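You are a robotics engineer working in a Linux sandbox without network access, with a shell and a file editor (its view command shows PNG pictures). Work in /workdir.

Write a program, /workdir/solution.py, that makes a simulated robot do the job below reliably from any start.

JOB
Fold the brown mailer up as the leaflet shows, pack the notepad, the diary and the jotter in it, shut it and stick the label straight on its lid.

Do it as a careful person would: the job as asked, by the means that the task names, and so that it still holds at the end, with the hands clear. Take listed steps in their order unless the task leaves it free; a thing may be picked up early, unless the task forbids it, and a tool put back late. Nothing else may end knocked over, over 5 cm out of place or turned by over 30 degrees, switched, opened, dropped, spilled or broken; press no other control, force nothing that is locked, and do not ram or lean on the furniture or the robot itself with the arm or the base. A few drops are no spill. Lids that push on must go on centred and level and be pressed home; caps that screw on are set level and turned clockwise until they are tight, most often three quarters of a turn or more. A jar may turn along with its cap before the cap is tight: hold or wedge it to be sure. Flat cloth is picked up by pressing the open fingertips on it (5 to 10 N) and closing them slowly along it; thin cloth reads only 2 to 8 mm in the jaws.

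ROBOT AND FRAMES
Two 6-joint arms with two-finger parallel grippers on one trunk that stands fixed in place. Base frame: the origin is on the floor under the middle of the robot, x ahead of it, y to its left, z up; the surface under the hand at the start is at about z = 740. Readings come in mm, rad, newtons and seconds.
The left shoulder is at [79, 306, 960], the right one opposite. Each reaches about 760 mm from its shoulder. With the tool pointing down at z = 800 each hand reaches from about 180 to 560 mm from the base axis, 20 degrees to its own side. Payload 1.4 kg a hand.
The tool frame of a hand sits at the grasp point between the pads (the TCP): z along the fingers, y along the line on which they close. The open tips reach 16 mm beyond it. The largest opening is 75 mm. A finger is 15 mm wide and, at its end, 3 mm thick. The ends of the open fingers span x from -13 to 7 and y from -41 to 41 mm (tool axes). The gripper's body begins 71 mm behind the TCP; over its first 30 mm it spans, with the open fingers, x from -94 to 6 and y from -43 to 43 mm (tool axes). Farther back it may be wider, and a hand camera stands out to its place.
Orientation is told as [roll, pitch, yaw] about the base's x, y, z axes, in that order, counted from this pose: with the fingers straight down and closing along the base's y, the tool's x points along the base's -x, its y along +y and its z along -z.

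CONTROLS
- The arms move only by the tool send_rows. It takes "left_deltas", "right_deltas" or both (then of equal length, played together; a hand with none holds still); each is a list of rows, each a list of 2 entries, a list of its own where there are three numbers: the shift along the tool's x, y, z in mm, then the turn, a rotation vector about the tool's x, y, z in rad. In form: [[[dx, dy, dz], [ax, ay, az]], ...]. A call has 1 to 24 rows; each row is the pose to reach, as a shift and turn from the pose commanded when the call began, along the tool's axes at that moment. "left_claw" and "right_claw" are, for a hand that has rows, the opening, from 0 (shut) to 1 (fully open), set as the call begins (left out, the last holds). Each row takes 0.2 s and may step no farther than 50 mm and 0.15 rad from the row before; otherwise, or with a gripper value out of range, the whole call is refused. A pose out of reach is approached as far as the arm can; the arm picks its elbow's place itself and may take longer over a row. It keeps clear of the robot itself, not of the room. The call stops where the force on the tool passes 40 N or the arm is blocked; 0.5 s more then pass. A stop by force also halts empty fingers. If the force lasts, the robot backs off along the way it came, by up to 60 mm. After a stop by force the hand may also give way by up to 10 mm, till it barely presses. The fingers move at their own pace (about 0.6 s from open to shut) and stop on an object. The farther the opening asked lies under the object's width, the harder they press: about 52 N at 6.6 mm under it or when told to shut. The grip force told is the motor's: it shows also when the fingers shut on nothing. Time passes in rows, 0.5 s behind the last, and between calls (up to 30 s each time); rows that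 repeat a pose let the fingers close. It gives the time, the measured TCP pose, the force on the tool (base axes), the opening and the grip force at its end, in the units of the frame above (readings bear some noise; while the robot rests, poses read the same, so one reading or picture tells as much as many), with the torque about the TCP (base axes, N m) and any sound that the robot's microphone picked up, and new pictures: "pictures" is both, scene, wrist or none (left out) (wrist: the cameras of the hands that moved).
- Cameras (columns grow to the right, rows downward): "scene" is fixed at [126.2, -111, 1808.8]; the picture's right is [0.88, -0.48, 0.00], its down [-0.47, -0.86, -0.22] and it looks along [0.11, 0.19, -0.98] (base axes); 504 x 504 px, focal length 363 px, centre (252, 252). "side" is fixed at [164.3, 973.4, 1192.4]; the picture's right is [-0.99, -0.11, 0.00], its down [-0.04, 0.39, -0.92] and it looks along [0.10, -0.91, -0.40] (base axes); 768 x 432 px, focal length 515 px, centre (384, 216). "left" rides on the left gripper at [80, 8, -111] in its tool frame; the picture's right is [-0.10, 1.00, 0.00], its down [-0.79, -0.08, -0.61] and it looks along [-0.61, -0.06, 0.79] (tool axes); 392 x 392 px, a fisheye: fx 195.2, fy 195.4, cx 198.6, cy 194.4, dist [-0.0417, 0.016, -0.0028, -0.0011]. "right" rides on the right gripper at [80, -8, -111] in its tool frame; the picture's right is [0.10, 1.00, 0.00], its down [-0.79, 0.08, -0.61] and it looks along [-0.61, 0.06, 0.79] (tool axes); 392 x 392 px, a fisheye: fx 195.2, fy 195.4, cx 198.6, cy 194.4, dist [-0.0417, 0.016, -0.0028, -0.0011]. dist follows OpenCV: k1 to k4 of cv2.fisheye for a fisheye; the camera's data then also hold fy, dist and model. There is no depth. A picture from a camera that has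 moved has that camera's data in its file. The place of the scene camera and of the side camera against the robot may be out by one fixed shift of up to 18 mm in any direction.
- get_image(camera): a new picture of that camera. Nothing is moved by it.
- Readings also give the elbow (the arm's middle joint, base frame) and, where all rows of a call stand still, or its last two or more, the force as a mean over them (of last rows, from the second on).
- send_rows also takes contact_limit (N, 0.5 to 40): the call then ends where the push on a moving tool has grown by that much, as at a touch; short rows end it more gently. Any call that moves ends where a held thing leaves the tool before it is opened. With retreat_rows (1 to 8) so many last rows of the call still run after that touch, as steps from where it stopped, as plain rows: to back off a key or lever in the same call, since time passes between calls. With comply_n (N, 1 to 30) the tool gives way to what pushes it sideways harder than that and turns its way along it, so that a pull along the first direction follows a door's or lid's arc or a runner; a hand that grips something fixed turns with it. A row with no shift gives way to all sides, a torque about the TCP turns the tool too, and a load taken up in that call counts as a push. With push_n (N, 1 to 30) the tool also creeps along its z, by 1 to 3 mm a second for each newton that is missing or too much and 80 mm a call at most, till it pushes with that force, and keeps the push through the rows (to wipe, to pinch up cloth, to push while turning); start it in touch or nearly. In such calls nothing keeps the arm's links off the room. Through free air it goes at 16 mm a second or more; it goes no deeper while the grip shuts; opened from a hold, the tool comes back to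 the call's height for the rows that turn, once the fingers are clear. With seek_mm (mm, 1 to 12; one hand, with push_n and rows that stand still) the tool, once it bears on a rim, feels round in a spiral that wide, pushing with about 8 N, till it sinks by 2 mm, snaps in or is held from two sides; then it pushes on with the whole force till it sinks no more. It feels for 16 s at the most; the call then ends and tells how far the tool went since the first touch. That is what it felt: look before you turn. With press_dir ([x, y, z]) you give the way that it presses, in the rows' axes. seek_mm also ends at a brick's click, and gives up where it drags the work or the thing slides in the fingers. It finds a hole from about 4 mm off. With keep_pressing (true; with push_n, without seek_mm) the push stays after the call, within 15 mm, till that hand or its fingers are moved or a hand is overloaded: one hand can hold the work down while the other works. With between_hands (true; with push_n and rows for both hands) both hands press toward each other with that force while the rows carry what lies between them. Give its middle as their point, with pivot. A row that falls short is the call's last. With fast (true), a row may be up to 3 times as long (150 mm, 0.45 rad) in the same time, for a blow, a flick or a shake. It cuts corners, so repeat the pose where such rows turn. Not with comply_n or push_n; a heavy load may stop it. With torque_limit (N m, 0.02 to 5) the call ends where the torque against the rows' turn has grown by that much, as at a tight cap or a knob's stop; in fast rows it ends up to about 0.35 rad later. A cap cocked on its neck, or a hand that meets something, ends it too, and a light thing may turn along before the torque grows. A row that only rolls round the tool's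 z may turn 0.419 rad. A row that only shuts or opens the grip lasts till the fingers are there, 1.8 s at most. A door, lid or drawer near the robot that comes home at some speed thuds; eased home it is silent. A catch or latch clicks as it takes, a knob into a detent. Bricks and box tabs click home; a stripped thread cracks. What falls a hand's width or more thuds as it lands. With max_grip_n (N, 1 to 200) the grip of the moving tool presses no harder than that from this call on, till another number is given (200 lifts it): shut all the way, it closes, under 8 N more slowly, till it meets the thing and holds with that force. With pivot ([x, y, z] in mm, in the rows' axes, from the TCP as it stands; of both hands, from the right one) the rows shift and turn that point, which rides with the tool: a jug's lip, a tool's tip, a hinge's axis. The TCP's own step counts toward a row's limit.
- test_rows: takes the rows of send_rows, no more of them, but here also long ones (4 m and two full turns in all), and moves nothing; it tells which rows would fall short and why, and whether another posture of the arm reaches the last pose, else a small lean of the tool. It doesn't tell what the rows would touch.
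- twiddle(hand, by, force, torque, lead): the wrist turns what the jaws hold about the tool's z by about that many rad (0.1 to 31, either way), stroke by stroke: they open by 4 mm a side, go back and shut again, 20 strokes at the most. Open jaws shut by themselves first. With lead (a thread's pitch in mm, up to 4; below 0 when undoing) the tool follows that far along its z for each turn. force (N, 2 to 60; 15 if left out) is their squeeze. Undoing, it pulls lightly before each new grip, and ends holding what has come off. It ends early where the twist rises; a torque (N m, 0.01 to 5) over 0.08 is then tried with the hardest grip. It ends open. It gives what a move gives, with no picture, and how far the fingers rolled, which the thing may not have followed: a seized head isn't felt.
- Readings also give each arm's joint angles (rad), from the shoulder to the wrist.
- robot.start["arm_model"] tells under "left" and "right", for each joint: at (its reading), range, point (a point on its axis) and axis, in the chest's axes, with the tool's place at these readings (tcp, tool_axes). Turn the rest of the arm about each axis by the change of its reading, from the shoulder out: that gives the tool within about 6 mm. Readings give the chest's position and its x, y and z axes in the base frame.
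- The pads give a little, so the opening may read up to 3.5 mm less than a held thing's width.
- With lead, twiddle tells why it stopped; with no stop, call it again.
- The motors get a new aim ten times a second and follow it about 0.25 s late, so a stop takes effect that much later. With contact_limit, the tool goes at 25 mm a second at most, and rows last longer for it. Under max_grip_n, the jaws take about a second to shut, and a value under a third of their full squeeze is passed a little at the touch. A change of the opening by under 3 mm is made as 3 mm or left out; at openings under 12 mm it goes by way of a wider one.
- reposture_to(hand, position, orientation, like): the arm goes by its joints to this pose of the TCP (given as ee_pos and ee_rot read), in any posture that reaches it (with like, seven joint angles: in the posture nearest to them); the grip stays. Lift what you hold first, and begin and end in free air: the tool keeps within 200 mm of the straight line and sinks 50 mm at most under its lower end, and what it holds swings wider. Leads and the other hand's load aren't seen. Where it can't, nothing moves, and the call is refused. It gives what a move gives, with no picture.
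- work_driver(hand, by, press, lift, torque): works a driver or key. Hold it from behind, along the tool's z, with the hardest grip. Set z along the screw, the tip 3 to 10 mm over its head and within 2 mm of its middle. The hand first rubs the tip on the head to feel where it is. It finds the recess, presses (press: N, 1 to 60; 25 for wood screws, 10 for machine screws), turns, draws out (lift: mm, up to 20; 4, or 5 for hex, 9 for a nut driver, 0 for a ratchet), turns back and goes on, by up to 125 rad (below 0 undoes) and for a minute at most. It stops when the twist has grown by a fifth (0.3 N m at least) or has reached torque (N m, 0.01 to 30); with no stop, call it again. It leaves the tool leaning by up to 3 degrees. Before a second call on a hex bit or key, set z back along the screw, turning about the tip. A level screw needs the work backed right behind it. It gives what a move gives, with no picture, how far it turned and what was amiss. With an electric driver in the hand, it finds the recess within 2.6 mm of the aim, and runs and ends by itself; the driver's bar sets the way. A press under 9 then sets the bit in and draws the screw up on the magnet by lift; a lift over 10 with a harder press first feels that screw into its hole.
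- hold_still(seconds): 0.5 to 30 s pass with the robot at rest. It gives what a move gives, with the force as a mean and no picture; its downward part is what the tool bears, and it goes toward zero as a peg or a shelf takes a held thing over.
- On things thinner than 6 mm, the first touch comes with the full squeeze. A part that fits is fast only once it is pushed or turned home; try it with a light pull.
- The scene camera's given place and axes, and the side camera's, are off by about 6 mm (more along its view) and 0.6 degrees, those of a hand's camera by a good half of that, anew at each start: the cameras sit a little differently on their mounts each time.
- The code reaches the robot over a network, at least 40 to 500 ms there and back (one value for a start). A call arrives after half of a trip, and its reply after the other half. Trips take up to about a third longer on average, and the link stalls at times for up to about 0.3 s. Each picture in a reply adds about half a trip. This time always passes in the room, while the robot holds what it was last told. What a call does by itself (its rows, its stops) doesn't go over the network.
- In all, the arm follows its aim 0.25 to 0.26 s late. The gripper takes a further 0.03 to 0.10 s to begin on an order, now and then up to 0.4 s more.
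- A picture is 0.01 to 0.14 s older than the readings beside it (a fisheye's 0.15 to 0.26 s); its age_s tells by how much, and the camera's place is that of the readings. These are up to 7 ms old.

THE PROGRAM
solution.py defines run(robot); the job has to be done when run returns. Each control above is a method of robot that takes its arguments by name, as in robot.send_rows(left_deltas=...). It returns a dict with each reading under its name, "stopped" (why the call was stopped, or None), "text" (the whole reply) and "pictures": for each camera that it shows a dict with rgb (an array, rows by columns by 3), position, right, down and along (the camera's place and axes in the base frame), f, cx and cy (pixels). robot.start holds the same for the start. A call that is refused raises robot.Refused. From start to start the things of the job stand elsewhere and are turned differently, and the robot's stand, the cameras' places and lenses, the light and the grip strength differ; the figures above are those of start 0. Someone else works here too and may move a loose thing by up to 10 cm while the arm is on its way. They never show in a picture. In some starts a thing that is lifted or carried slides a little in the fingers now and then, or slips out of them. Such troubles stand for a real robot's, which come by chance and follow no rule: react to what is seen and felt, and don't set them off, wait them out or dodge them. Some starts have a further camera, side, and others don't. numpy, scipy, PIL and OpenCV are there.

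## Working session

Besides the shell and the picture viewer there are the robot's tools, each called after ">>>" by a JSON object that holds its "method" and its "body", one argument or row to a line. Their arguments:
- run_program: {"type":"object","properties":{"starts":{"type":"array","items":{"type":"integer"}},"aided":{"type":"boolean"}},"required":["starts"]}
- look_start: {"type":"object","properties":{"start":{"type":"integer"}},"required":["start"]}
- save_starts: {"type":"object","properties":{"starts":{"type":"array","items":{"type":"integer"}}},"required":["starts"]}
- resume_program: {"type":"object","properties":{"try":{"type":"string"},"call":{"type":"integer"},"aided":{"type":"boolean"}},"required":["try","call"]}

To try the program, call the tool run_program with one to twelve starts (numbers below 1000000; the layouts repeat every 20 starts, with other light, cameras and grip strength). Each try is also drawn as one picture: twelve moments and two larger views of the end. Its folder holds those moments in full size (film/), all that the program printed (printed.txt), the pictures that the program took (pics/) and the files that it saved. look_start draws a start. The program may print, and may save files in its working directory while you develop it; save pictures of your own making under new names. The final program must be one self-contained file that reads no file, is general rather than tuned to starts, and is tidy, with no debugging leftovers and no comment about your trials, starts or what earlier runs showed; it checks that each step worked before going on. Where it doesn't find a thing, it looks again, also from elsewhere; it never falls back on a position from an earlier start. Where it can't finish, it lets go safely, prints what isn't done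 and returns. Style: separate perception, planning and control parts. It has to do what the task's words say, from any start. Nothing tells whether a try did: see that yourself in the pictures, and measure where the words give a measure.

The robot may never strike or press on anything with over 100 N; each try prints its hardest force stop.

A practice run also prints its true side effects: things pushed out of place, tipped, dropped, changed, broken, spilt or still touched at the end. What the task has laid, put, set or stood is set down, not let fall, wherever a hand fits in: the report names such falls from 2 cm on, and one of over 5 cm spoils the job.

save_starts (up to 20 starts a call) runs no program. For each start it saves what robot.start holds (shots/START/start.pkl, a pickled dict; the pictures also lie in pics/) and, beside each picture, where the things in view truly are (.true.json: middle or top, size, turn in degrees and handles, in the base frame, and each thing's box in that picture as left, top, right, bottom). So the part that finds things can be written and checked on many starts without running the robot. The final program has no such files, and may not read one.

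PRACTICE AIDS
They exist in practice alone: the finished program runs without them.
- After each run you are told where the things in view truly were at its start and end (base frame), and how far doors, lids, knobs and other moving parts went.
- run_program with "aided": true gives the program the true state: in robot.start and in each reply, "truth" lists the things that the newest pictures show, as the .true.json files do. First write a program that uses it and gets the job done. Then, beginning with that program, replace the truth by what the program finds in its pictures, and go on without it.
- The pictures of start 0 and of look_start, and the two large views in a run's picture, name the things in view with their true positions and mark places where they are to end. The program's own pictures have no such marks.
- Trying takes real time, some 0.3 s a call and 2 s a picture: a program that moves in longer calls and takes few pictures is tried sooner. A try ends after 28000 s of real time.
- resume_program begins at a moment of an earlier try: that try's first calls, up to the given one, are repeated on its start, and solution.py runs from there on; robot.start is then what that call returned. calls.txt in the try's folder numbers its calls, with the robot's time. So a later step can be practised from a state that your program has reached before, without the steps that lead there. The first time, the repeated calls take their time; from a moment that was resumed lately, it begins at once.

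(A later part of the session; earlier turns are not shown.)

>>> {"method": "run_program", "body": {
  "starts": [510,610,604,617,603,606,601,609,612,615,619,600],
  "aided": false
}}

```text
start 510: the program ran to its end; ended at 853 s after 514 calls; force stops 0; side effects: none; picture: runs/178_start510/film.png
truly, at the start (base frame, mm): brown mailer middle [249.0, -35.0, 741.0], turned -81.0 degrees; notepad middle [499.0, 280.0, 748.0], turned -34.0 degrees; brown mailer inside top [253.0, -35.0, 743.0], turned -81.0 degrees; diary middle [220.0, 232.0, 748.0], turned 175.0 degrees; jotter middle [486.0, 165.0, 748.0], turned -14.0 degrees; label middle [357.0, -345.0, 815.0], turned -126.0 degrees; brown mailer right back ear middle [355.0, -151.0, 741.0], turned to 0.0 degrees (shut 90.0, open 0.0); brown mailer right outer wall middle [270.0, -171.0, 741.0], turned to 0.0 degrees (shut 90.0, open 0.0); brown mailer right wall top middle [275.0, -203.0, 741.0], turned to 0.0 degrees (shut 90.0, open 0.0); brown mailer back wall middle [336.0, -21.0, 741.0], turned to -0.0 degrees (shut 90.0, open 0.0); brown mailer right inner wall middle [281.0, -234.0, 741.0], turned to 0.0 degrees (shut 90.0, open 0.0); brown mailer left back ear middle [313.0, 108.0, 741.0], turned to 0.0 degrees (shut 90.0, open 0.0); brown mailer right lid wing middle [441.0, -124.0, 741.0], turned to 0.0 degrees (shut 90.0, open 0.0); brown mailer left wall top middle [222.0, 132.0, 741.0], turned to 0.0 degrees (shut 90.0, open 0.0); brown mailer left outer wall middle [227.0, 100.0, 741.0], turned to 0.0 degrees (shut 90.0, open 0.0); brown mailer left inner wall middle [217.0, 164.0, 741.0], turned to 0.0 degrees (shut 90.0, open 0.0)
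truly, at the end (base frame, mm): brown mailer middle [363.0, 7.0, 741.0], turned -89.0 degrees; notepad middle [364.0, 9.0, 751.0], turned -89.0 degrees; brown mailer inside top [367.0, 7.0, 743.0], turned -89.0 degrees; diary middle [356.0, 3.0, 767.0], turned 94.0 degrees; jotter middle [359.0, 6.0, 783.0], turned -89.0 degrees; label middle [367.0, -14.0, 799.0], turned -89.0 degrees; brown mailer lid middle [364.0, 7.0, 797.0], turned to 91.0 degrees (shut 90.0, open 0.0); brown mailer back wall middle [422.0, 8.0, 771.0], turned to 91.3 degrees (shut 90.0, open 0.0); brown mailer right wall top middle [365.0, -98.0, 800.0], turned to 87.5 degrees (shut 90.0, open 0.0); brown mailer left wall top middle [362.0, 112.0, 799.0], turned to 90.9 degrees (shut 90.0, open 0.0); brown mailer right lid wing middle [365.0, -85.0, 776.0], turned to 103.2 degrees (shut 90.0, open 0.0); brown mailer tuck flap middle [307.0, 6.0, 769.0], turned to 88.5 degrees (shut 90.0, open 0.0); brown mailer front wall middle [304.0, 6.0, 770.0], turned to 89.1 degrees (shut 90.0, open 0.0); brown mailer right inner wall middle [365.0, -94.0, 771.0], turned to 91.8 degrees (shut 90.0, open 0.0); brown mailer right back ear middle [397.0, -97.0, 769.0], turned to 89.5 degrees (shut 90.0, open 0.0); brown mailer left lid wing middle [362.0, 100.0, 776.0], turned to 102.4 degrees (shut 90.0, open 0.0)
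truly, parts that move: brown mailer right back ear turns from 90 (shut) to 0 (open) degrees: 0 at the start, 0 to 172 on the way, 89.5 at the end; brown mailer right outer wall turns from 90 (shut) to 0 (open) degrees: 0 at the start, 0 to 90.5 on the way, 89.5 at the end; brown mailer right wall top turns from 90 (shut) to 0 (open) degrees: 0 at the start, 0 to 98.1 on the way, 87.5 at the end; brown mailer back wall turns from 90 (shut) to 0 (open) degrees: -0 at the start, -0 to 92.3 on the way, 91.3 at the end; brown mailer right inner wall turns from 90 (shut) to 0 (open) degrees: 0 at the start, 0 to 112.3 on the way, 91.8 at the end; brown mailer left back ear turns from 90 (shut) to 0 (open) degrees: 0 at the start, 0 to 172 on the way, 89.5 at the end; brown mailer right lid wing turns from 90 (shut) to 0 (open) degrees: 0 at the start, 0 to 172 on the way, 103.2 at the end; brown mailer left wall top turns from 90 (shut) to 0 (open) degrees: 0 at the start, 0 to 98.6 on the way, 90.9 at the end
The mailer is folded, packed, shut and labelled.

start 610: the program ran to its end; ended at 844 s after 523 calls; force stops 0; side effects: none; picture: runs/178_start610/film.png
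truly, at the start (base frame, mm): brown mailer middle [249.0, -35.0, 741.0], turned -81.0 degrees; notepad middle [499.0, 280.0, 748.0], turned -34.0 degrees; brown mailer inside top [253.0, -35.0, 743.0], turned -81.0 degrees; diary middle [220.0, 232.0, 748.0], turned 175.0 degrees; jotter middle [486.0, 165.0, 748.0], turned -14.0 degrees; label middle [357.0, -345.0, 815.0], turned -126.0 degrees; brown mailer right outer wall middle [270.0, -171.0, 741.0], turned to 0.0 degrees (shut 90.0, open 0.0); brown mailer back wall middle [336.0, -21.0, 741.0], turned to -0.0 degrees (shut 90.0, open 0.0); brown mailer front wall middle [162.0, -49.0, 741.0], turned to 0.0 degrees (shut 90.0, open 0.0); brown mailer right back ear middle [355.0, -151.0, 741.0], turned to 0.0 degrees (shut 90.0, open 0.0); brown mailer right wall top middle [275.0, -203.0, 741.0], turned to 0.0 degrees (shut 90.0, open 0.0); brown mailer right front ear middle [184.0, -178.0, 741.0], turned to -0.0 degrees (shut 90.0, open 0.0); brown mailer right inner wall middle [281.0, -234.0, 741.0], turned to 0.0 degrees (shut 90.0, open 0.0); brown mailer lid middle [421.0, -8.0, 741.0], turned to -0.0 degrees (shut 90.0, open 0.0); brown mailer right lid wing middle [441.0, -124.0, 741.0], turned to 0.0 degrees (shut 90.0, open 0.0); brown mailer left outer wall middle [227.0, 100.0, 741.0], turned to 0.0 degrees (shut 90.0, open 0.0)
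truly, at the end (base frame, mm): brown mailer middle [357.0, 7.0, 741.0], turned -93.0 degrees; notepad middle [358.0, 9.0, 751.0], turned -91.0 degrees; brown mailer inside top [361.0, 7.0, 743.0], turned -93.0 degrees; diary middle [350.0, 4.0, 767.0], turned 88.0 degrees; jotter middle [354.0, 5.0, 783.0], turned -93.0 degrees; label middle [358.0, -14.0, 799.0], turned -92.0 degrees; brown mailer lid middle [358.0, 7.0, 797.0], turned to 91.2 degrees (shut 90.0, open 0.0); brown mailer right wall top middle [351.0, -98.0, 800.0], turned to 87.7 degrees (shut 90.0, open 0.0); brown mailer back wall middle [415.0, 4.0, 771.0], turned to 91.1 degrees (shut 90.0, open 0.0); brown mailer right lid wing middle [352.0, -85.0, 776.0], turned to 103.2 degrees (shut 90.0, open 0.0); brown mailer left wall top middle [363.0, 112.0, 799.0], turned to 91.1 degrees (shut 90.0, open 0.0); brown mailer right inner wall middle [352.0, -94.0, 771.0], turned to 91.5 degrees (shut 90.0, open 0.0); brown mailer right back ear middle [384.0, -99.0, 769.0], turned to 89.5 degrees (shut 90.0, open 0.0); brown mailer tuck flap middle [301.0, 10.0, 769.0], turned to 88.4 degrees (shut 90.0, open 0.0); brown mailer front wall middle [298.0, 11.0, 770.0], turned to 89.3 degrees (shut 90.0, open 0.0); brown mailer right outer wall middle [351.0, -101.0, 771.0], turned to 89.5 degrees (shut 90.0, open 0.0)
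truly, parts that move: brown mailer right outer wall turns from 90 (shut) to 0 (open) degrees: 0 at the start, 0 to 90.5 on the way, 89.5 at the end; brown mailer back wall turns from 90 (shut) to 0 (open) degrees: -0 at the start, -0 to 92.3 on the way, 91.1 at the end; brown mailer front wall turns from 90 (shut) to 0 (open) degrees: 0 at the start, 0 to 162.1 on the way, 89.3 at the end; brown mailer right back ear turns from 90 (shut) to 0 (open) degrees: 0 at the start, 0 to 172 on the way, 89.5 at the end; brown mailer right wall top turns from 90 (shut) to 0 (open) degrees: 0 at the start, 0 to 98.2 on the way, 87.7 at the end; brown mailer right front ear turns from 90 (shut) to 0 (open) degrees: -0 at the start, -78.8 to 170.8 on the way, 89.5 at the end; brown mailer right inner wall turns from 90 (shut) to 0 (open) degrees: 0 at the start, 0 to 110.9 on the way, 91.5 at the end; brown mailer lid turns from 90 (shut) to 0 (open) degrees: -0 at the start, -1.2 to 91.5 on the way, 91.2 at the end
The mailer is folded, packed, shut and labelled.

start 604: the program ran to its end; ended at 761 s after 538 calls; force stops 0; side effects: none; picture: runs/178_start604/film.png
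truly, at the start (base frame, mm): brown mailer middle [401.0, 107.0, 741.0], turned -95.0 degrees; notepad middle [380.0, 444.0, 748.0], turned 79.0 degrees; brown mailer inside top [405.0, 107.0, 743.0], turned -95.0 degrees; diary middle [557.0, 352.0, 748.0], turned 38.0 degrees; jotter middle [635.0, 451.0, 748.0], turned 5.0 degrees; label middle [559.0, -234.0, 815.0], turned -109.0 degrees; brown mailer right front ear middle [304.0, -16.0, 741.0], turned to -0.0 degrees (shut 90.0, open 0.0); brown mailer left front ear middle [326.0, 245.0, 741.0], turned to -0.0 degrees (shut 90.0, open 0.0); brown mailer right outer wall middle [390.0, -30.0, 741.0], turned to 0.0 degrees (shut 90.0, open 0.0); brown mailer left inner wall middle [418.0, 308.0, 741.0], turned to 0.0 degrees (shut 90.0, open 0.0); brown mailer right wall top middle [387.0, -62.0, 741.0], turned to 0.0 degrees (shut 90.0, open 0.0); brown mailer left wall top middle [416.0, 276.0, 741.0], turned to 0.0 degrees (shut 90.0, open 0.0); brown mailer right inner wall middle [384.0, -94.0, 741.0], turned to 0.0 degrees (shut 90.0, open 0.0); brown mailer left outer wall middle [413.0, 244.0, 741.0], turned to 0.0 degrees (shut 90.0, open 0.0); brown mailer front wall middle [314.0, 115.0, 741.0], turned to 0.0 degrees (shut 90.0, open 0.0); brown mailer right back ear middle [477.0, -31.0, 741.0], turned to 0.0 degrees (shut 90.0, open 0.0)
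truly, at the end (base frame, mm): brown mailer middle [360.0, 0.0, 741.0], turned -91.0 degrees; notepad middle [359.0, 4.0, 751.0], turned -91.0 degrees; brown mailer inside top [364.0, 0.0, 743.0], turned -91.0 degrees; diary middle [355.0, 0.0, 767.0], turned -92.0 degrees; jotter middle [357.0, -2.0, 783.0], turned -92.0 degrees; label middle [361.0, -22.0, 799.0], turned -91.0 degrees; brown mailer lid middle [360.0, 0.0, 797.0], turned to 91.0 degrees (shut 90.0, open 0.0); brown mailer right wall top middle [358.0, -105.0, 800.0], turned to 88.1 degrees (shut 90.0, open 0.0); brown mailer back wall middle [418.0, -1.0, 771.0], turned to 91.3 degrees (shut 90.0, open 0.0); brown mailer left wall top middle [362.0, 105.0, 799.0], turned to 90.9 degrees (shut 90.0, open 0.0); brown mailer right lid wing middle [358.0, -92.0, 776.0], turned to 103.2 degrees (shut 90.0, open 0.0); brown mailer tuck flap middle [304.0, 1.0, 769.0], turned to 88.5 degrees (shut 90.0, open 0.0); brown mailer front wall middle [301.0, 1.0, 770.0], turned to 89.2 degrees (shut 90.0, open 0.0); brown mailer right inner wall middle [358.0, -101.0, 771.0], turned to 91.2 degrees (shut 90.0, open 0.0); brown mailer right back ear middle [391.0, -106.0, 769.0], turned to 89.5 degrees (shut 90.0, open 0.0); brown mailer left lid wing middle [361.0, 93.0, 776.0], turned to 101.9 degrees (shut 90.0, open 0.0)
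truly, parts that move: brown mailer right front ear turns from 90 (shut) to 0 (open) degrees: -0 at the start, -78.9 to 172 on the way, 89.5 at the end; brown mailer left front ear turns from 90 (shut) to 0 (open) degrees: -0 at the start, -78.9 to 167.5 on the way, 89.5 at the end; brown mailer right outer wall turns from 90 (shut) to 0 (open) degrees: 0 at the start, 0 to 90.5 on the way, 89.5 at the end; brown mailer left inner wall turns from 90 (shut) to 0 (open) degrees: 0 at the start, 0 to 108.3 on the way, 88.4 at the end; brown mailer right wall top turns from 90 (shut) to 0 (open) degrees: 0 at the start, 0 to 98.2 on the way, 88.1 at the end; brown mailer left wall top turns from 90 (shut) to 0 (open) degrees: 0 at the start, 0 to 98 on the way, 90.9 at the end; brown mailer right inner wall turns from 90 (shut) to 0 (open) degrees: 0 at the start, 0 to 109.5 on the way, 91.2 at the end; brown mailer left outer wall turns from 90 (shut) to 0 (open) degrees: 0 at the start, 0 to 90.5 on the way, 89.5 at the end
The mailer is folded, packed, shut and labelled.

start 617: the program ran to its end; ended at 741 s after 517 calls; force stops 0; side effects: none; picture: runs/178_start617/film.png
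truly, at the start (base frame, mm): brown mailer middle [413.0, 83.0, 741.0], turned -108.0 degrees; notepad middle [314.0, 399.0, 748.0], turned 102.0 degrees; brown mailer inside top [416.0, 82.0, 743.0], turned -108.0 degrees; diary middle [488.0, 427.0, 748.0], turned 89.0 degrees; jotter middle [627.0, 350.0, 748.0], turned -63.0 degrees; label middle [421.0, -219.0, 815.0], turned -97.0 degrees; brown mailer right front ear middle [290.0, -15.0, 741.0], turned to -0.0 degrees (shut 90.0, open 0.0); brown mailer right outer wall middle [370.0, -47.0, 741.0], turned to 0.0 degrees (shut 90.0, open 0.0); brown mailer right wall top middle [361.0, -78.0, 741.0], turned to 0.0 degrees (shut 90.0, open 0.0); brown mailer right inner wall middle [351.0, -108.0, 741.0], turned to 0.0 degrees (shut 90.0, open 0.0); brown mailer front wall middle [329.0, 110.0, 741.0], turned to 0.0 degrees (shut 90.0, open 0.0); brown mailer left front ear middle [370.0, 235.0, 741.0], turned to -0.0 degrees (shut 90.0, open 0.0); brown mailer right back ear middle [455.0, -68.0, 741.0], turned to 0.0 degrees (shut 90.0, open 0.0); brown mailer left outer wall middle [455.0, 214.0, 741.0], turned to 0.0 degrees (shut 90.0, open 0.0); brown mailer left wall top middle [465.0, 245.0, 741.0], turned to 0.0 degrees (shut 90.0, open 0.0); brown mailer back wall middle [497.0, 56.0, 741.0], turned to -0.0 degrees (shut 90.0, open 0.0)
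truly, at the end (base frame, mm): brown mailer middle [369.0, 14.0, 741.0], turned -90.0 degrees; notepad middle [367.0, 11.0, 751.0], turned 90.0 degrees; brown mailer inside top [373.0, 14.0, 743.0], turned -90.0 degrees; diary middle [366.0, 11.0, 767.0], turned 90.0 degrees; jotter middle [367.0, 10.0, 783.0], turned -90.0 degrees; label middle [372.0, -9.0, 799.0], turned -89.0 degrees; brown mailer lid middle [369.0, 14.0, 797.0], turned to 91.0 degrees (shut 90.0, open 0.0); brown mailer right wall top middle [369.0, -91.0, 800.0], turned to 89.6 degrees (shut 90.0, open 0.0); brown mailer back wall middle [427.0, 14.0, 771.0], turned to 91.3 degrees (shut 90.0, open 0.0); brown mailer right lid wing middle [369.0, -78.0, 776.0], turned to 103.2 degrees (shut 90.0, open 0.0); brown mailer left wall top middle [368.0, 119.0, 799.0], turned to 91.2 degrees (shut 90.0, open 0.0); brown mailer right inner wall middle [369.0, -88.0, 771.0], turned to 89.7 degrees (shut 90.0, open 0.0); brown mailer right back ear middle [402.0, -91.0, 769.0], turned to 89.5 degrees (shut 90.0, open 0.0); brown mailer tuck flap middle [312.0, 13.0, 769.0], turned to 88.5 degrees (shut 90.0, open 0.0); brown mailer front wall middle [309.0, 13.0, 770.0], turned to 89.1 degrees (shut 90.0, open 0.0); brown mailer right outer wall middle [369.0, -95.0, 771.0], turned to 89.5 degrees (shut 90.0, open 0.0)
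truly, parts that move: brown mailer right front ear turns from 90 (shut) to 0 (open) degrees: -0 at the start, -78.8 to 172 on the way, 89.5 at the end; brown mailer right outer wall turns from 90 (shut) to 0 (open) degrees: 0 at the start, 0 to 90.5 on the way, 89.5 at the end; brown mailer right wall top turns from 90 (shut) to 0 (open) degrees: 0 at the start, 0 to 98.8 on the way, 89.6 at the end; brown mailer right inner wall turns from 90 (shut) to 0 (open) degrees: 0 at the start, 0 to 111.7 on the way, 89.7 at the end; brown mailer front wall turns from 90 (shut) to 0 (open) degrees: 0 at the start, 0 to 161.7 on the way, 89.1 at the end; brown mailer left front ear turns from 90 (shut) to 0 (open) degrees: -0 at the start, -78.8 to 169.1 on the way, 89.5 at the end; brown mailer right back ear turns from 90 (shut) to 0 (open) degrees: 0 at the start, 0 to 172 on the way, 89.5 at the end; brown mailer left outer wall turns from 90 (shut) to 0 (open) degrees: 0 at the start, 0 to 90.5 on the way, 89.5 at the end
The mailer is folded, packed, shut and labelled.

start 603: the program ran to its end; ended at 596 s after 219 calls; force stops 0; side effects: none; picture: runs/178_start603/film.png
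truly, at the start (base frame, mm): brown mailer middle [353.0, 103.0, 741.0], turned -89.0 degrees; notepad middle [314.0, 564.0, 748.0], turned 166.0 degrees; brown mailer inside top [357.0, 104.0, 743.0], turned -89.0 degrees; diary middle [454.0, 553.0, 748.0], turned -152.0 degrees; jotter middle [511.0, 375.0, 748.0], turned 42.0 degrees; label middle [245.0, -223.0, 815.0], turned -55.0 degrees; brown mailer right front ear middle [269.0, -29.0, 741.0], turned to -0.0 degrees (shut 90.0, open 0.0); brown mailer front wall middle [265.0, 102.0, 741.0], turned to 0.0 degrees (shut 90.0, open 0.0); brown mailer right outer wall middle [356.0, -34.0, 741.0], turned to -0.0 degrees (shut 90.0, open 0.0); brown mailer right wall top middle [356.0, -66.0, 741.0], turned to 0.0 degrees (shut 90.0, open 0.0); brown mailer left inner wall middle [350.0, 305.0, 741.0], turned to 0.0 degrees (shut 90.0, open 0.0); brown mailer right inner wall middle [357.0, -98.0, 741.0], turned to 0.0 degrees (shut 90.0, open 0.0); brown mailer left wall top middle [350.0, 273.0, 741.0], turned to 0.0 degrees (shut 90.0, open 0.0); brown mailer right back ear middle [442.0, -26.0, 741.0], turned to 0.0 degrees (shut 90.0, open 0.0); label feeder middle [276.0, -201.0, 777.0], turned -55.0 degrees; brown mailer left outer wall middle [351.0, 241.0, 741.0], turned to -0.0 degrees (shut 90.0, open 0.0)
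truly, at the end (base frame, mm): brown mailer middle [353.0, 103.0, 741.0], turned -89.0 degrees; notepad middle [314.0, 564.0, 748.0], turned 166.0 degrees; brown mailer inside top [357.0, 104.0, 743.0], turned -89.0 degrees; diary middle [454.0, 553.0, 748.0], turned -152.0 degrees; jotter middle [511.0, 375.0, 748.0], turned 42.0 degrees; label middle [245.0, -223.0, 815.0], turned -55.0 degrees; brown mailer left lid wing middle [527.0, 225.0, 741.0], turned to 0.0 degrees (shut 90.0, open 0.0); brown mailer lid middle [528.0, 107.0, 741.0], turned to -0.0 degrees (shut 90.0, open 0.0); brown mailer tuck flap middle [610.0, 108.0, 741.0], turned to -0.0 degrees (shut 90.0, open 0.0); brown mailer left back ear middle [438.0, 236.0, 741.0], turned to 0.0 degrees (shut 90.0, open 0.0); brown mailer back wall middle [441.0, 105.0, 741.0], turned to -0.0 degrees (shut 90.0, open 0.0); leaflet middle [744.0, 55.0, 873.0], turned -89.0 degrees; brown mailer right lid wing middle [531.0, -12.0, 741.0], turned to 0.0 degrees (shut 90.0, open 0.0); brown mailer left outer wall middle [351.0, 241.0, 741.0], turned to -0.0 degrees (shut 90.0, open 0.0); brown mailer left wall top middle [350.0, 273.0, 741.0], turned to 0.0 degrees (shut 90.0, open 0.0); brown mailer right back ear middle [442.0, -26.0, 741.0], turned to 0.0 degrees (shut 90.0, open 0.0)
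truly, parts that move: brown mailer right front ear turns from 90 (shut) to 0 (open) degrees: -0 at the start, -0 to -0 on the way, -0 at the end; brown mailer front wall turns from 90 (shut) to 0 (open) degrees: 0 at the start, 0 to 0 on the way, 0 at the end; brown mailer right outer wall turns from 90 (shut) to 0 (open) degrees: -0 at the start, -0 to -0 on the way, -0 at the end; brown mailer right wall top turns from 90 (shut) to 0 (open) degrees: 0 at the start, 0 to 0 on the way, 0 at the end; brown mailer left inner wall turns from 90 (shut) to 0 (open) degrees: 0 at the start, 0 to 0 on the way, 0 at the end; brown mailer right inner wall turns from 90 (shut) to 0 (open) degrees: 0 at the start, 0 to 0 on the way, 0 at the end; brown mailer left wall top turns from 90 (shut) to 0 (open) degrees: 0 at the start, 0 to 0 on the way, 0 at the end; brown mailer right back ear turns from 90 (shut) to 0 (open) degrees: 0 at the start, 0 to 0 on the way, 0 at the end
Trying again: not found: notepad.
Trying again: not found: notepad.
Stopped: not found: notepad.
Not done: find the things; slide the books out of the way; lay the blank straight; raise the back wall; raise the front wall; fold the ears in; fold the right wall; fold the left wall; pack the books; fold the lid's flaps; shut the lid; stick the label on.

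start 606: the program ran to its end; ended at 795 s after 564 calls; force stops 0; side effects: none; picture: runs/178_start606/film.png
truly, at the start (base frame, mm): brown mailer middle [308.0, 43.0, 741.0], turned -94.0 degrees; notepad middle [228.0, 411.0, 748.0], turned -172.0 degrees; brown mailer inside top [312.0, 43.0, 743.0], turned -94.0 degrees; diary middle [419.0, 458.0, 748.0], turned -47.0 degrees; jotter middle [546.0, 340.0, 748.0], turned 119.0 degrees; label middle [406.0, -203.0, 815.0], turned -95.0 degrees; brown mailer front wall middle [221.0, 48.0, 741.0], turned to 0.0 degrees (shut 90.0, open 0.0); brown mailer right front ear middle [213.0, -82.0, 741.0], turned to -0.0 degrees (shut 90.0, open 0.0); brown mailer right outer wall middle [299.0, -94.0, 741.0], turned to 0.0 degrees (shut 90.0, open 0.0); brown mailer back wall middle [396.0, 37.0, 741.0], turned to -0.0 degrees (shut 90.0, open 0.0); brown mailer right wall top middle [297.0, -127.0, 741.0], turned to 0.0 degrees (shut 90.0, open 0.0); brown mailer left inner wall middle [321.0, 244.0, 741.0], turned to 0.0 degrees (shut 90.0, open 0.0); brown mailer left front ear middle [230.0, 179.0, 741.0], turned to -0.0 degrees (shut 90.0, open 0.0); brown mailer left outer wall middle [317.0, 180.0, 741.0], turned to 0.0 degrees (shut 90.0, open 0.0); brown mailer right back ear middle [386.0, -93.0, 741.0], turned to 0.0 degrees (shut 90.0, open 0.0); brown mailer left wall top middle [319.0, 212.0, 741.0], turned to 0.0 degrees (shut 90.0, open 0.0)
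truly, at the end (base frame, mm): brown mailer middle [342.0, 26.0, 741.0], turned -91.0 degrees; notepad middle [342.0, 24.0, 751.0], turned 89.0 degrees; brown mailer inside top [346.0, 26.0, 743.0], turned -91.0 degrees; diary middle [339.0, 27.0, 767.0], turned -91.0 degrees; jotter middle [339.0, 28.0, 783.0], turned 90.0 degrees; label middle [344.0, 5.0, 799.0], turned -90.0 degrees; brown mailer lid middle [343.0, 26.0, 797.0], turned to 91.1 degrees (shut 90.0, open 0.0); brown mailer right wall top middle [340.0, -79.0, 800.0], turned to 89.2 degrees (shut 90.0, open 0.0); brown mailer back wall middle [401.0, 25.0, 771.0], turned to 91.2 degrees (shut 90.0, open 0.0); brown mailer left wall top middle [345.0, 131.0, 800.0], turned to 87.3 degrees (shut 90.0, open 0.0); brown mailer right lid wing middle [340.0, -66.0, 776.0], turned to 103.2 degrees (shut 90.0, open 0.0); brown mailer right inner wall middle [340.0, -75.0, 771.0], turned to 90.1 degrees (shut 90.0, open 0.0); brown mailer tuck flap middle [286.0, 28.0, 769.0], turned to 88.4 degrees (shut 90.0, open 0.0); brown mailer right back ear middle [372.0, -80.0, 769.0], turned to 89.5 degrees (shut 90.0, open 0.0); brown mailer front wall middle [283.0, 28.0, 770.0], turned to 89.2 degrees (shut 90.0, open 0.0); brown mailer right outer wall middle [340.0, -82.0, 771.0], turned to 89.5 degrees (shut 90.0, open 0.0)
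truly, parts that move: brown mailer front wall turns from 90 (shut) to 0 (open) degrees: 0 at the start, 0 to 162 on the way, 89.2 at the end; brown mailer right front ear turns from 90 (shut) to 0 (open) degrees: -0 at the start, -78.8 to 169.9 on the way, 89.5 at the end; brown mailer right outer wall turns from 90 (shut) to 0 (open) degrees: 0 at the start, 0 to 90.5 on the way, 89.5 at the end; brown mailer back wall turns from 90 (shut) to 0 (open) degrees: -0 at the start, -0 to 92.3 on the way, 91.2 at the end; brown mailer right wall top turns from 90 (shut) to 0 (open) degrees: 0 at the start, 0 to 98.1 on the way, 89.2 at the end; brown mailer left inner wall turns from 90 (shut) to 0 (open) degrees: 0 at the start, 0 to 111.4 on the way, 92 at the end; brown mailer left front ear turns from 90 (shut) to 0 (open) degrees: -0 at the start, -78.8 to 172 on the way, 89.5 at the end; brown mailer left outer wall turns from 90 (shut) to 0 (open) degrees: 0 at the start, 0 to 90.5 on the way, 89.5 at the end
The mailer is folded, packed, shut and labelled.

start 601: the program ran to its end; ended at 925 s after 581 calls; force stops 0; side effects: none; picture: runs/178_start601/film.png
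truly, at the start (base frame, mm): brown mailer middle [372.0, -110.0, 741.0], turned -75.0 degrees; notepad middle [590.0, 138.0, 748.0], turned 18.0 degrees; brown mailer inside top [376.0, -109.0, 743.0], turned -75.0 degrees; diary middle [588.0, 274.0, 748.0], turned 36.0 degrees; jotter middle [435.0, 228.0, 748.0], turned 89.0 degrees; label middle [449.0, -439.0, 815.0], turned -111.0 degrees; brown mailer right front ear middle [321.0, -259.0, 741.0], turned to -0.0 degrees (shut 90.0, open 0.0); brown mailer right outer wall middle [407.0, -243.0, 741.0], turned to 0.0 degrees (shut 90.0, open 0.0); brown mailer front wall middle [287.0, -132.0, 741.0], turned to 0.0 degrees (shut 90.0, open 0.0); brown mailer right wall top middle [415.0, -275.0, 741.0], turned to 0.0 degrees (shut 90.0, open 0.0); brown mailer right inner wall middle [423.0, -306.0, 741.0], turned to 0.0 degrees (shut 90.0, open 0.0); brown mailer right back ear middle [489.0, -215.0, 741.0], turned to 0.0 degrees (shut 90.0, open 0.0); brown mailer back wall middle [458.0, -88.0, 741.0], turned to -0.0 degrees (shut 90.0, open 0.0); brown mailer left front ear middle [255.0, -5.0, 741.0], turned to -0.0 degrees (shut 90.0, open 0.0); brown mailer left outer wall middle [338.0, 23.0, 741.0], turned to 0.0 degrees (shut 90.0, open 0.0); brown mailer right lid wing middle [572.0, -181.0, 741.0], turned to 0.0 degrees (shut 90.0, open 0.0)
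truly, at the end (base frame, mm): brown mailer middle [359.0, -4.0, 741.0], turned -98.0 degrees; notepad middle [358.0, -7.0, 751.0], turned -97.0 degrees; brown mailer inside top [363.0, -5.0, 743.0], turned -98.0 degrees; diary middle [358.0, -5.0, 767.0], turned -96.0 degrees; jotter middle [359.0, -6.0, 783.0], turned 83.0 degrees; label middle [360.0, -27.0, 799.0], turned -97.0 degrees; brown mailer lid middle [359.0, -4.0, 797.0], turned to 91.1 degrees (shut 90.0, open 0.0); brown mailer right wall top middle [345.0, -108.0, 800.0], turned to 89.0 degrees (shut 90.0, open 0.0); brown mailer back wall middle [417.0, -12.0, 771.0], turned to 91.2 degrees (shut 90.0, open 0.0); brown mailer left wall top middle [373.0, 100.0, 799.0], turned to 92.5 degrees (shut 90.0, open 0.0); brown mailer right lid wing middle [347.0, -95.0, 776.0], turned to 103.2 degrees (shut 90.0, open 0.0); brown mailer tuck flap middle [303.0, 4.0, 769.0], turned to 88.4 degrees (shut 90.0, open 0.0); brown mailer right inner wall middle [345.0, -104.0, 771.0], turned to 90.3 degrees (shut 90.0, open 0.0); brown mailer front wall middle [300.0, 4.0, 770.0], turned to 89.3 degrees (shut 90.0, open 0.0); brown mailer right back ear middle [377.0, -112.0, 769.0], turned to 89.5 degrees (shut 90.0, open 0.0); brown mailer left lid wing middle [371.0, 88.0, 776.0], turned to 102.4 degrees (shut 90.0, open 0.0)
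truly, parts that move: brown mailer right front ear turns from 90 (shut) to 0 (open) degrees: -0 at the start, -78.8 to 172 on the way, 89.5 at the end; brown mailer right outer wall turns from 90 (shut) to 0 (open) degrees: 0 at the start, 0 to 90.5 on the way, 89.5 at the end; brown mailer front wall turns from 90 (shut) to 0 (open) degrees: 0 at the start, 0 to 161.9 on the way, 89.3 at the end; brown mailer right wall top turns from 90 (shut) to 0 (open) degrees: 0 at the start, 0 to 98 on the way, 89 at the end; brown mailer right inner wall turns from 90 (shut) to 0 (open) degrees: 0 at the start, 0 to 111.4 on the way, 90.3 at the end; brown mailer right back ear turns from 90 (shut) to 0 (open) degrees: 0 at the start, 0 to 172 on the way, 89.5 at the end; brown mailer back wall turns from 90 (shut) to 0 (open) degrees: -0 at the start, -0 to 92.3 on the way, 91.2 at the end; brown mailer left front ear turns from 90 (shut) to 0 (open) degrees: -0 at the start, -78.8 to 163.8 on the way, 89.5 at the end
The mailer is folded, packed, shut and labelled.

start 609: the program ran to its end; ended at 821 s after 580 calls; force stops 0; side effects: none; picture: runs/178_start609/film.png
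truly, at the start (base frame, mm): brown mailer middle [421.0, -20.0, 741.0], turned -69.0 degrees; notepad middle [482.0, 272.0, 748.0], turned -30.0 degrees; brown mailer inside top [425.0, -19.0, 743.0], turned -69.0 degrees; diary middle [471.0, 402.0, 748.0], turned 72.0 degrees; jotter middle [633.0, 285.0, 748.0], turned 145.0 degrees; label middle [440.0, -356.0, 815.0], turned -63.0 degrees; brown mailer front wall middle [339.0, -52.0, 741.0], turned to 0.0 degrees (shut 90.0, open 0.0); brown mailer left inner wall middle [347.0, 167.0, 741.0], turned to 0.0 degrees (shut 90.0, open 0.0); brown mailer left front ear middle [292.0, 70.0, 741.0], turned to -0.0 degrees (shut 90.0, open 0.0); brown mailer left wall top middle [359.0, 138.0, 741.0], turned to 0.0 degrees (shut 90.0, open 0.0); brown mailer left back ear middle [454.0, 133.0, 741.0], turned to 0.0 degrees (shut 90.0, open 0.0); brown mailer left outer wall middle [371.0, 108.0, 741.0], turned to -0.0 degrees (shut 90.0, open 0.0); brown mailer right front ear middle [388.0, -174.0, 741.0], turned to -0.0 degrees (shut 90.0, open 0.0); brown mailer left lid wing middle [541.0, 154.0, 741.0], turned to 0.0 degrees (shut 90.0, open 0.0); brown mailer right outer wall middle [471.0, -148.0, 741.0], turned to -0.0 degrees (shut 90.0, open 0.0); brown mailer back wall middle [503.0, 12.0, 741.0], turned to -0.0 degrees (shut 90.0, open 0.0)
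truly, at the end (base frame, mm): brown mailer middle [430.0, -6.0, 741.0], turned -89.0 degrees; notepad middle [431.0, -6.0, 751.0], turned -89.0 degrees; brown mailer inside top [434.0, -6.0, 743.0], turned -89.0 degrees; diary middle [427.0, -3.0, 767.0], turned -90.0 degrees; jotter middle [426.0, -9.0, 783.0], turned 91.0 degrees; label middle [432.0, -28.0, 799.0], turned -89.0 degrees; brown mailer lid middle [431.0, -6.0, 797.0], turned to 91.3 degrees (shut 90.0, open 0.0); brown mailer right wall top middle [431.0, -112.0, 799.0], turned to 91.3 degrees (shut 90.0, open 0.0); brown mailer back wall middle [489.0, -6.0, 771.0], turned to 91.0 degrees (shut 90.0, open 0.0); brown mailer left wall top middle [429.0, 99.0, 800.0], turned to 87.5 degrees (shut 90.0, open 0.0); brown mailer right lid wing middle [432.0, -99.0, 776.0], turned to 103.2 degrees (shut 90.0, open 0.0); brown mailer tuck flap middle [374.0, -7.0, 769.0], turned to 88.2 degrees (shut 90.0, open 0.0); brown mailer front wall middle [371.0, -7.0, 770.0], turned to 89.4 degrees (shut 90.0, open 0.0); brown mailer left lid wing middle [430.0, 86.0, 776.0], turned to 101.8 degrees (shut 90.0, open 0.0); brown mailer right inner wall middle [431.0, -108.0, 771.0], turned to 88.0 degrees (shut 90.0, open 0.0); brown mailer right back ear middle [464.0, -111.0, 769.0], turned to 89.5 degrees (shut 90.0, open 0.0)
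truly, parts that move: brown mailer front wall turns from 90 (shut) to 0 (open) degrees: 0 at the start, 0 to 161.8 on the way, 89.4 at the end; brown mailer left inner wall turns from 90 (shut) to 0 (open) degrees: 0 at the start, 0 to 111.6 on the way, 91.7 at the end; brown mailer left front ear turns from 90 (shut) to 0 (open) degrees: -0 at the start, -78.8 to 164.4 on the way, 89.5 at the end; brown mailer left wall top turns from 90 (shut) to 0 (open) degrees: 0 at the start, 0 to 98 on the way, 87.5 at the end; brown mailer left back ear turns from 90 (shut) to 0 (open) degrees: 0 at the start, 0 to 172 on the way, 89.5 at the end; brown mailer left outer wall turns from 90 (shut) to 0 (open) degrees: -0 at the start, -0 to 90.5 on the way, 89.5 at the end; brown mailer right front ear turns from 90 (shut) to 0 (open) degrees: -0 at the start, -78.8 to 171.9 on the way, 89.5 at the end; brown mailer left lid wing turns from 90 (shut) to 0 (open) degrees: 0 at the start, 0 to 172 on the way, 101.8 at the end
The mailer is folded, packed, shut and labelled.

start 612: the program ran to its end; ended at 1015 s after 557 calls; force stops 0; side effects: none; picture: runs/178_start612/film.png
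truly, at the start (base frame, mm): brown mailer middle [310.0, -102.0, 741.0], turned -79.0 degrees; notepad middle [219.0, 289.0, 748.0], turned 153.0 degrees; brown mailer inside top [314.0, -101.0, 743.0], turned -79.0 degrees; diary middle [435.0, 223.0, 748.0], turned 27.0 degrees; jotter middle [569.0, 172.0, 748.0], turned 1.0 degrees; label middle [361.0, -398.0, 815.0], turned -120.0 degrees; brown mailer right outer wall middle [338.0, -237.0, 741.0], turned to 0.0 degrees (shut 90.0, open 0.0); brown mailer right back ear middle [421.0, -213.0, 741.0], turned to 0.0 degrees (shut 90.0, open 0.0); brown mailer right wall top middle [344.0, -268.0, 741.0], turned to 0.0 degrees (shut 90.0, open 0.0); brown mailer back wall middle [397.0, -84.0, 741.0], turned to -0.0 degrees (shut 90.0, open 0.0); brown mailer right inner wall middle [350.0, -300.0, 741.0], turned to 0.0 degrees (shut 90.0, open 0.0); brown mailer right front ear middle [251.0, -248.0, 741.0], turned to -0.0 degrees (shut 90.0, open 0.0); brown mailer front wall middle [224.0, -119.0, 741.0], turned to 0.0 degrees (shut 90.0, open 0.0); brown mailer right lid wing middle [506.0, -183.0, 741.0], turned to 0.0 degrees (shut 90.0, open 0.0); brown mailer lid middle [481.0, -67.0, 741.0], turned to -0.0 degrees (shut 90.0, open 0.0); label feeder middle [394.0, -417.0, 777.0], turned -120.0 degrees
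truly, at the end (base frame, mm): brown mailer middle [346.0, -8.0, 741.0], turned -93.0 degrees; notepad middle [350.0, -16.0, 751.0], turned 91.0 degrees; brown mailer inside top [350.0, -8.0, 743.0], turned -93.0 degrees; diary middle [348.0, -14.0, 767.0], turned -88.0 degrees; jotter middle [351.0, -15.0, 783.0], turned -88.0 degrees; label middle [344.0, -28.0, 799.0], turned -93.0 degrees; brown mailer lid middle [346.0, -8.0, 797.0], turned to 91.0 degrees (shut 90.0, open 0.0); brown mailer back wall middle [404.0, -11.0, 771.0], turned to 91.3 degrees (shut 90.0, open 0.0); brown mailer right wall top middle [340.0, -113.0, 799.0], turned to 91.5 degrees (shut 90.0, open 0.0); brown mailer left wall top middle [351.0, 97.0, 799.0], turned to 91.4 degrees (shut 90.0, open 0.0); brown mailer right lid wing middle [341.0, -100.0, 776.0], turned to 103.2 degrees (shut 90.0, open 0.0); brown mailer tuck flap middle [289.0, -5.0, 769.0], turned to 88.5 degrees (shut 90.0, open 0.0); brown mailer front wall middle [286.0, -5.0, 770.0], turned to 89.2 degrees (shut 90.0, open 0.0); brown mailer left lid wing middle [350.0, 84.0, 776.0], turned to 102.7 degrees (shut 90.0, open 0.0); brown mailer right inner wall middle [341.0, -110.0, 771.0], turned to 87.8 degrees (shut 90.0, open 0.0); brown mailer right back ear middle [373.0, -115.0, 769.0], turned to 89.5 degrees (shut 90.0, open 0.0)
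truly, parts that move: brown mailer right outer wall turns from 90 (shut) to 0 (open) degrees: 0 at the start, 0 to 90.5 on the way, 89.5 at the end; brown mailer right back ear turns from 90 (shut) to 0 (open) degrees: 0 at the start, 0 to 172 on the way, 89.5 at the end; brown mailer right wall top turns from 90 (shut) to 0 (open) degrees: 0 at the start, 0 to 98 on the way, 91.5 at the end; brown mailer back wall turns from 90 (shut) to 0 (open) degrees: -0 at the start, -0 to 92.3 on the way, 91.3 at the end; brown mailer right inner wall turns from 90 (shut) to 0 (open) degrees: 0 at the start, 0 to 111.7 on the way, 87.8 at the end; brown mailer right front ear turns from 90 (shut) to 0 (open) degrees: -0 at the start, -78.9 to 170.9 on the way, 89.5 at the end; brown mailer front wall turns from 90 (shut) to 0 (open) degrees: 0 at the start, 0 to 161.9 on the way, 89.2 at the end; brown mailer right lid wing turns from 90 (shut) to 0 (open) degrees: 0 at the start, 0 to 172 on the way, 103.2 at the end
The mailer is folded, packed, shut and labelled.

start 615: the program ran to its end; ended at 891 s after 547 calls; force stops 0; side effects: none; picture: runs/178_start615/film.png
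truly, at the start (base frame, mm): brown mailer middle [322.0, -11.0, 741.0], turned -82.0 degrees; notepad middle [342.0, 322.0, 748.0], turned -13.0 degrees; brown mailer inside top [326.0, -10.0, 743.0], turned -82.0 degrees; diary middle [472.0, 390.0, 748.0], turned 6.0 degrees; jotter middle [472.0, 270.0, 748.0], turned -127.0 degrees; label middle [506.0, -268.0, 815.0], turned -88.0 degrees; brown mailer right outer wall middle [341.0, -147.0, 741.0], turned to 0.0 degrees (shut 90.0, open 0.0); brown mailer front wall middle [235.0, -23.0, 741.0], turned to 0.0 degrees (shut 90.0, open 0.0); brown mailer right front ear middle [254.0, -153.0, 741.0], turned to -0.0 degrees (shut 90.0, open 0.0); brown mailer right wall top middle [345.0, -179.0, 741.0], turned to 0.0 degrees (shut 90.0, open 0.0); brown mailer left inner wall middle [295.0, 189.0, 741.0], turned to 0.0 degrees (shut 90.0, open 0.0); brown mailer back wall middle [410.0, 1.0, 741.0], turned to -0.0 degrees (shut 90.0, open 0.0); brown mailer right back ear middle [426.0, -129.0, 741.0], turned to 0.0 degrees (shut 90.0, open 0.0); brown mailer left wall top middle [299.0, 157.0, 741.0], turned to 0.0 degrees (shut 90.0, open 0.0); brown mailer right inner wall middle [350.0, -211.0, 741.0], turned to 0.0 degrees (shut 90.0, open 0.0); brown mailer left outer wall middle [304.0, 125.0, 741.0], turned to 0.0 degrees (shut 90.0, open 0.0)
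truly, at the end (base frame, mm): brown mailer middle [349.0, -11.0, 741.0], turned -92.0 degrees; notepad middle [348.0, -6.0, 751.0], turned -92.0 degrees; brown mailer inside top [353.0, -11.0, 743.0], turned -92.0 degrees; diary middle [341.0, -15.0, 767.0], turned -91.0 degrees; jotter middle [342.0, -12.0, 783.0], turned 88.0 degrees; label middle [350.0, -33.0, 799.0], turned -92.0 degrees; brown mailer lid middle [350.0, -11.0, 797.0], turned to 91.3 degrees (shut 90.0, open 0.0); brown mailer back wall middle [408.0, -13.0, 771.0], turned to 91.0 degrees (shut 90.0, open 0.0); brown mailer right wall top middle [346.0, -116.0, 800.0], turned to 87.1 degrees (shut 90.0, open 0.0); brown mailer left wall top middle [353.0, 94.0, 800.0], turned to 88.1 degrees (shut 90.0, open 0.0); brown mailer right lid wing middle [346.0, -103.0, 776.0], turned to 103.2 degrees (shut 90.0, open 0.0); brown mailer tuck flap middle [293.0, -9.0, 769.0], turned to 88.3 degrees (shut 90.0, open 0.0); brown mailer left lid wing middle [352.0, 81.0, 776.0], turned to 102.6 degrees (shut 90.0, open 0.0); brown mailer front wall middle [290.0, -9.0, 770.0], turned to 89.4 degrees (shut 90.0, open 0.0); brown mailer right inner wall middle [346.0, -112.0, 771.0], turned to 92.1 degrees (shut 90.0, open 0.0); brown mailer right back ear middle [378.0, -117.0, 769.0], turned to 89.5 degrees (shut 90.0, open 0.0)
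truly, parts that move: brown mailer right outer wall turns from 90 (shut) to 0 (open) degrees: 0 at the start, 0 to 90.5 on the way, 89.5 at the end; brown mailer front wall turns from 90 (shut) to 0 (open) degrees: 0 at the start, 0 to 162.1 on the way, 89.4 at the end; brown mailer right front ear turns from 90 (shut) to 0 (open) degrees: -0 at the start, -78.8 to 172 on the way, 89.5 at the end; brown mailer right wall top turns from 90 (shut) to 0 (open) degrees: 0 at the start, 0 to 98.1 on the way, 87.1 at the end; brown mailer left inner wall turns from 90 (shut) to 0 (open) degrees: 0 at the start, 0 to 111.4 on the way, 91.1 at the end; brown mailer back wall turns from 90 (shut) to 0 (open) degrees: -0 at the start, -0 to 92.2 on the way, 91 at the end; brown mailer right back ear turns from 90 (shut) to 0 (open) degrees: 0 at the start, 0 to 171.8 on the way, 89.5 at the end; brown mailer left wall top turns from 90 (shut) to 0 (open) degrees: 0 at the start, 0 to 98.1 on the way, 88.1 at the end
The mailer is folded, packed, shut and labelled.

start 619: the program ran to its end; ended at 1017 s after 550 calls; force stops 0; side effects: none; picture: runs/178_start619/film.png
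truly, at the start (base frame, mm): brown mailer middle [267.0, 75.0, 741.0], turned -116.0 degrees; notepad middle [458.0, 469.0, 748.0], turned 93.0 degrees; brown mailer inside top [270.0, 74.0, 743.0], turned -116.0 degrees; diary middle [322.0, 385.0, 748.0], turned -47.0 degrees; jotter middle [518.0, 335.0, 748.0], turned -90.0 degrees; label middle [333.0, -298.0, 815.0], turned -70.0 degrees; brown mailer right back ear middle [287.0, -80.0, 741.0], turned to 0.0 degrees (shut 90.0, open 0.0); brown mailer right outer wall middle [206.0, -48.0, 741.0], turned to 0.0 degrees (shut 90.0, open 0.0); brown mailer back wall middle [346.0, 37.0, 741.0], turned to -0.0 degrees (shut 90.0, open 0.0); brown mailer right wall top middle [192.0, -77.0, 741.0], turned to 0.0 degrees (shut 90.0, open 0.0); brown mailer left inner wall middle [355.0, 257.0, 741.0], turned to 0.0 degrees (shut 90.0, open 0.0); brown mailer right inner wall middle [178.0, -106.0, 741.0], turned to 0.0 degrees (shut 90.0, open 0.0); brown mailer left front ear middle [246.0, 231.0, 741.0], turned to -0.0 degrees (shut 90.0, open 0.0); brown mailer right lid wing middle [372.0, -108.0, 741.0], turned to 0.0 degrees (shut 90.0, open 0.0); brown mailer right front ear middle [131.0, -4.0, 741.0], turned to -0.0 degrees (shut 90.0, open 0.0); brown mailer left wall top middle [341.0, 228.0, 741.0], turned to 0.0 degrees (shut 90.0, open 0.0)
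truly, at the end (base frame, mm): brown mailer middle [391.0, 3.0, 741.0], turned -88.0 degrees; notepad middle [392.0, -4.0, 751.0], turned 93.0 degrees; brown mailer inside top [395.0, 3.0, 743.0], turned -88.0 degrees; diary middle [386.0, 2.0, 767.0], turned -87.0 degrees; jotter middle [385.0, 6.0, 783.0], turned 92.0 degrees; label middle [391.0, -18.0, 799.0], turned -88.0 degrees; brown mailer lid middle [392.0, 3.0, 797.0], turned to 91.3 degrees (shut 90.0, open 0.0); brown mailer right wall top middle [395.0, -102.0, 800.0], turned to 87.8 degrees (shut 90.0, open 0.0); brown mailer back wall middle [450.0, 5.0, 771.0], turned to 91.0 degrees (shut 90.0, open 0.0); brown mailer left wall top middle [387.0, 108.0, 799.0], turned to 92.8 degrees (shut 90.0, open 0.0); brown mailer right lid wing middle [395.0, -89.0, 776.0], turned to 103.2 degrees (shut 90.0, open 0.0); brown mailer tuck flap middle [335.0, 1.0, 769.0], turned to 88.3 degrees (shut 90.0, open 0.0); brown mailer front wall middle [332.0, 0.0, 770.0], turned to 89.4 degrees (shut 90.0, open 0.0); brown mailer right inner wall middle [395.0, -99.0, 771.0], turned to 91.5 degrees (shut 90.0, open 0.0); brown mailer right back ear middle [428.0, -101.0, 769.0], turned to 89.5 degrees (shut 90.0, open 0.0); brown mailer left lid wing middle [388.0, 95.0, 776.0], turned to 102.8 degrees (shut 90.0, open 0.0)
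truly, parts that move: brown mailer right back ear turns from 90 (shut) to 0 (open) degrees: 0 at the start, 0 to 171.8 on the way, 89.5 at the end; brown mailer right outer wall turns from 90 (shut) to 0 (open) degrees: 0 at the start, 0 to 90.5 on the way, 89.5 at the end; brown mailer back wall turns from 90 (shut) to 0 (open) degrees: -0 at the start, -0 to 92.3 on the way, 91 at the end; brown mailer right wall top turns from 90 (shut) to 0 (open) degrees: 0 at the start, 0 to 91.7 on the way, 87.8 at the end; brown mailer left inner wall turns from 90 (shut) to 0 (open) degrees: 0 at the start, 0 to 111.5 on the way, 86.4 at the end; brown mailer right inner wall turns from 90 (shut) to 0 (open) degrees: 0 at the start, 0 to 109.1 on the way, 91.5 at the end; brown mailer left front ear turns from 90 (shut) to 0 (open) degrees: -0 at the start, -78.9 to 172 on the way, 89.5 at the end; brown mailer right lid wing turns from 90 (shut) to 0 (open) degrees: 0 at the start, -0.8 to 172 on the way, 103.2 at the end
The mailer is folded, packed, shut and labelled.

start 600: the program ran to its end; ended at 795 s after 522 calls; force stops 0; side effects: none; picture: runs/178_start600/film.png
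truly, at the start (base frame, mm): brown mailer middle [283.0, 55.0, 741.0], turned -73.0 degrees; notepad middle [237.0, 468.0, 748.0], turned -161.0 degrees; brown mailer inside top [287.0, 56.0, 743.0], turned -73.0 degrees; diary middle [304.0, 347.0, 748.0], turned 148.0 degrees; jotter middle [506.0, 322.0, 748.0], turned -61.0 degrees; label middle [294.0, -278.0, 815.0], turned -73.0 degrees; brown mailer right outer wall middle [325.0, -76.0, 741.0], turned to 0.0 degrees (shut 90.0, open 0.0); brown mailer right front ear middle [240.0, -96.0, 741.0], turned to -0.0 degrees (shut 90.0, open 0.0); brown mailer front wall middle [200.0, 28.0, 741.0], turned to 0.0 degrees (shut 90.0, open 0.0); brown mailer right wall top middle [335.0, -107.0, 741.0], turned to 0.0 degrees (shut 90.0, open 0.0); brown mailer left inner wall middle [223.0, 247.0, 741.0], turned to 0.0 degrees (shut 90.0, open 0.0); brown mailer right back ear middle [406.0, -44.0, 741.0], turned to 0.0 degrees (shut 90.0, open 0.0); brown mailer right inner wall middle [344.0, -138.0, 741.0], turned to 0.0 degrees (shut 90.0, open 0.0); brown mailer back wall middle [368.0, 81.0, 741.0], turned to -0.0 degrees (shut 90.0, open 0.0); brown mailer left wall top middle [232.0, 217.0, 741.0], turned to 0.0 degrees (shut 90.0, open 0.0); brown mailer left back ear middle [327.0, 206.0, 741.0], turned to 0.0 degrees (shut 90.0, open 0.0)
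truly, at the end (base frame, mm): brown mailer middle [369.0, -2.0, 741.0], turned -91.0 degrees; notepad middle [368.0, -6.0, 751.0], turned 91.0 degrees; brown mailer inside top [373.0, -2.0, 743.0], turned -91.0 degrees; diary middle [365.0, -4.0, 767.0], turned 89.0 degrees; jotter middle [365.0, -4.0, 783.0], turned -91.0 degrees; label middle [357.0, -21.0, 799.0], turned -90.0 degrees; brown mailer lid middle [369.0, -2.0, 797.0], turned to 91.1 degrees (shut 90.0, open 0.0); brown mailer right wall top middle [368.0, -107.0, 800.0], turned to 86.6 degrees (shut 90.0, open 0.0); brown mailer back wall middle [427.0, -3.0, 771.0], turned to 91.2 degrees (shut 90.0, open 0.0); brown mailer right lid wing middle [368.0, -94.0, 776.0], turned to 103.2 degrees (shut 90.0, open 0.0); brown mailer left wall top middle [370.0, 103.0, 799.0], turned to 93.7 degrees (shut 90.0, open 0.0); brown mailer right inner wall middle [368.0, -103.0, 771.0], turned to 92.7 degrees (shut 90.0, open 0.0); brown mailer right back ear middle [400.0, -107.0, 769.0], turned to 89.5 degrees (shut 90.0, open 0.0); brown mailer tuck flap middle [313.0, -1.0, 769.0], turned to 88.5 degrees (shut 90.0, open 0.0); brown mailer front wall middle [310.0, -1.0, 770.0], turned to 89.2 degrees (shut 90.0, open 0.0); brown mailer right outer wall middle [368.0, -111.0, 771.0], turned to 89.5 degrees (shut 90.0, open 0.0)
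truly, parts that move: brown mailer right outer wall turns from 90 (shut) to 0 (open) degrees: 0 at the start, 0 to 90.5 on the way, 89.5 at the end; brown mailer right front ear turns from 90 (shut) to 0 (open) degrees: -0 at the start, -78.9 to 169.9 on the way, 89.5 at the end; brown mailer front wall turns from 90 (shut) to 0 (open) degrees: 0 at the start, 0 to 162 on the way, 89.2 at the end; brown mailer right wall top turns from 90 (shut) to 0 (open) degrees: 0 at the start, 0 to 98.2 on the way, 86.6 at the end; brown mailer left inner wall turns from 90 (shut) to 0 (open) degrees: 0 at the start, 0 to 110.1 on the way, 85.6 at the end; brown mailer right back ear turns from 90 (shut) to 0 (open) degrees: 0 at the start, 0 to 172 on the way, 89.5 at the end; brown mailer right inner wall turns from 90 (shut) to 0 (open) degrees: 0 at the start, 0 to 106 on the way, 92.7 at the end; brown mailer back wall turns from 90 (shut) to 0 (open) degrees: -0 at the start, -0 to 92.3 on the way, 91.2 at the end
The mailer is folded, packed, shut and labelled.
```

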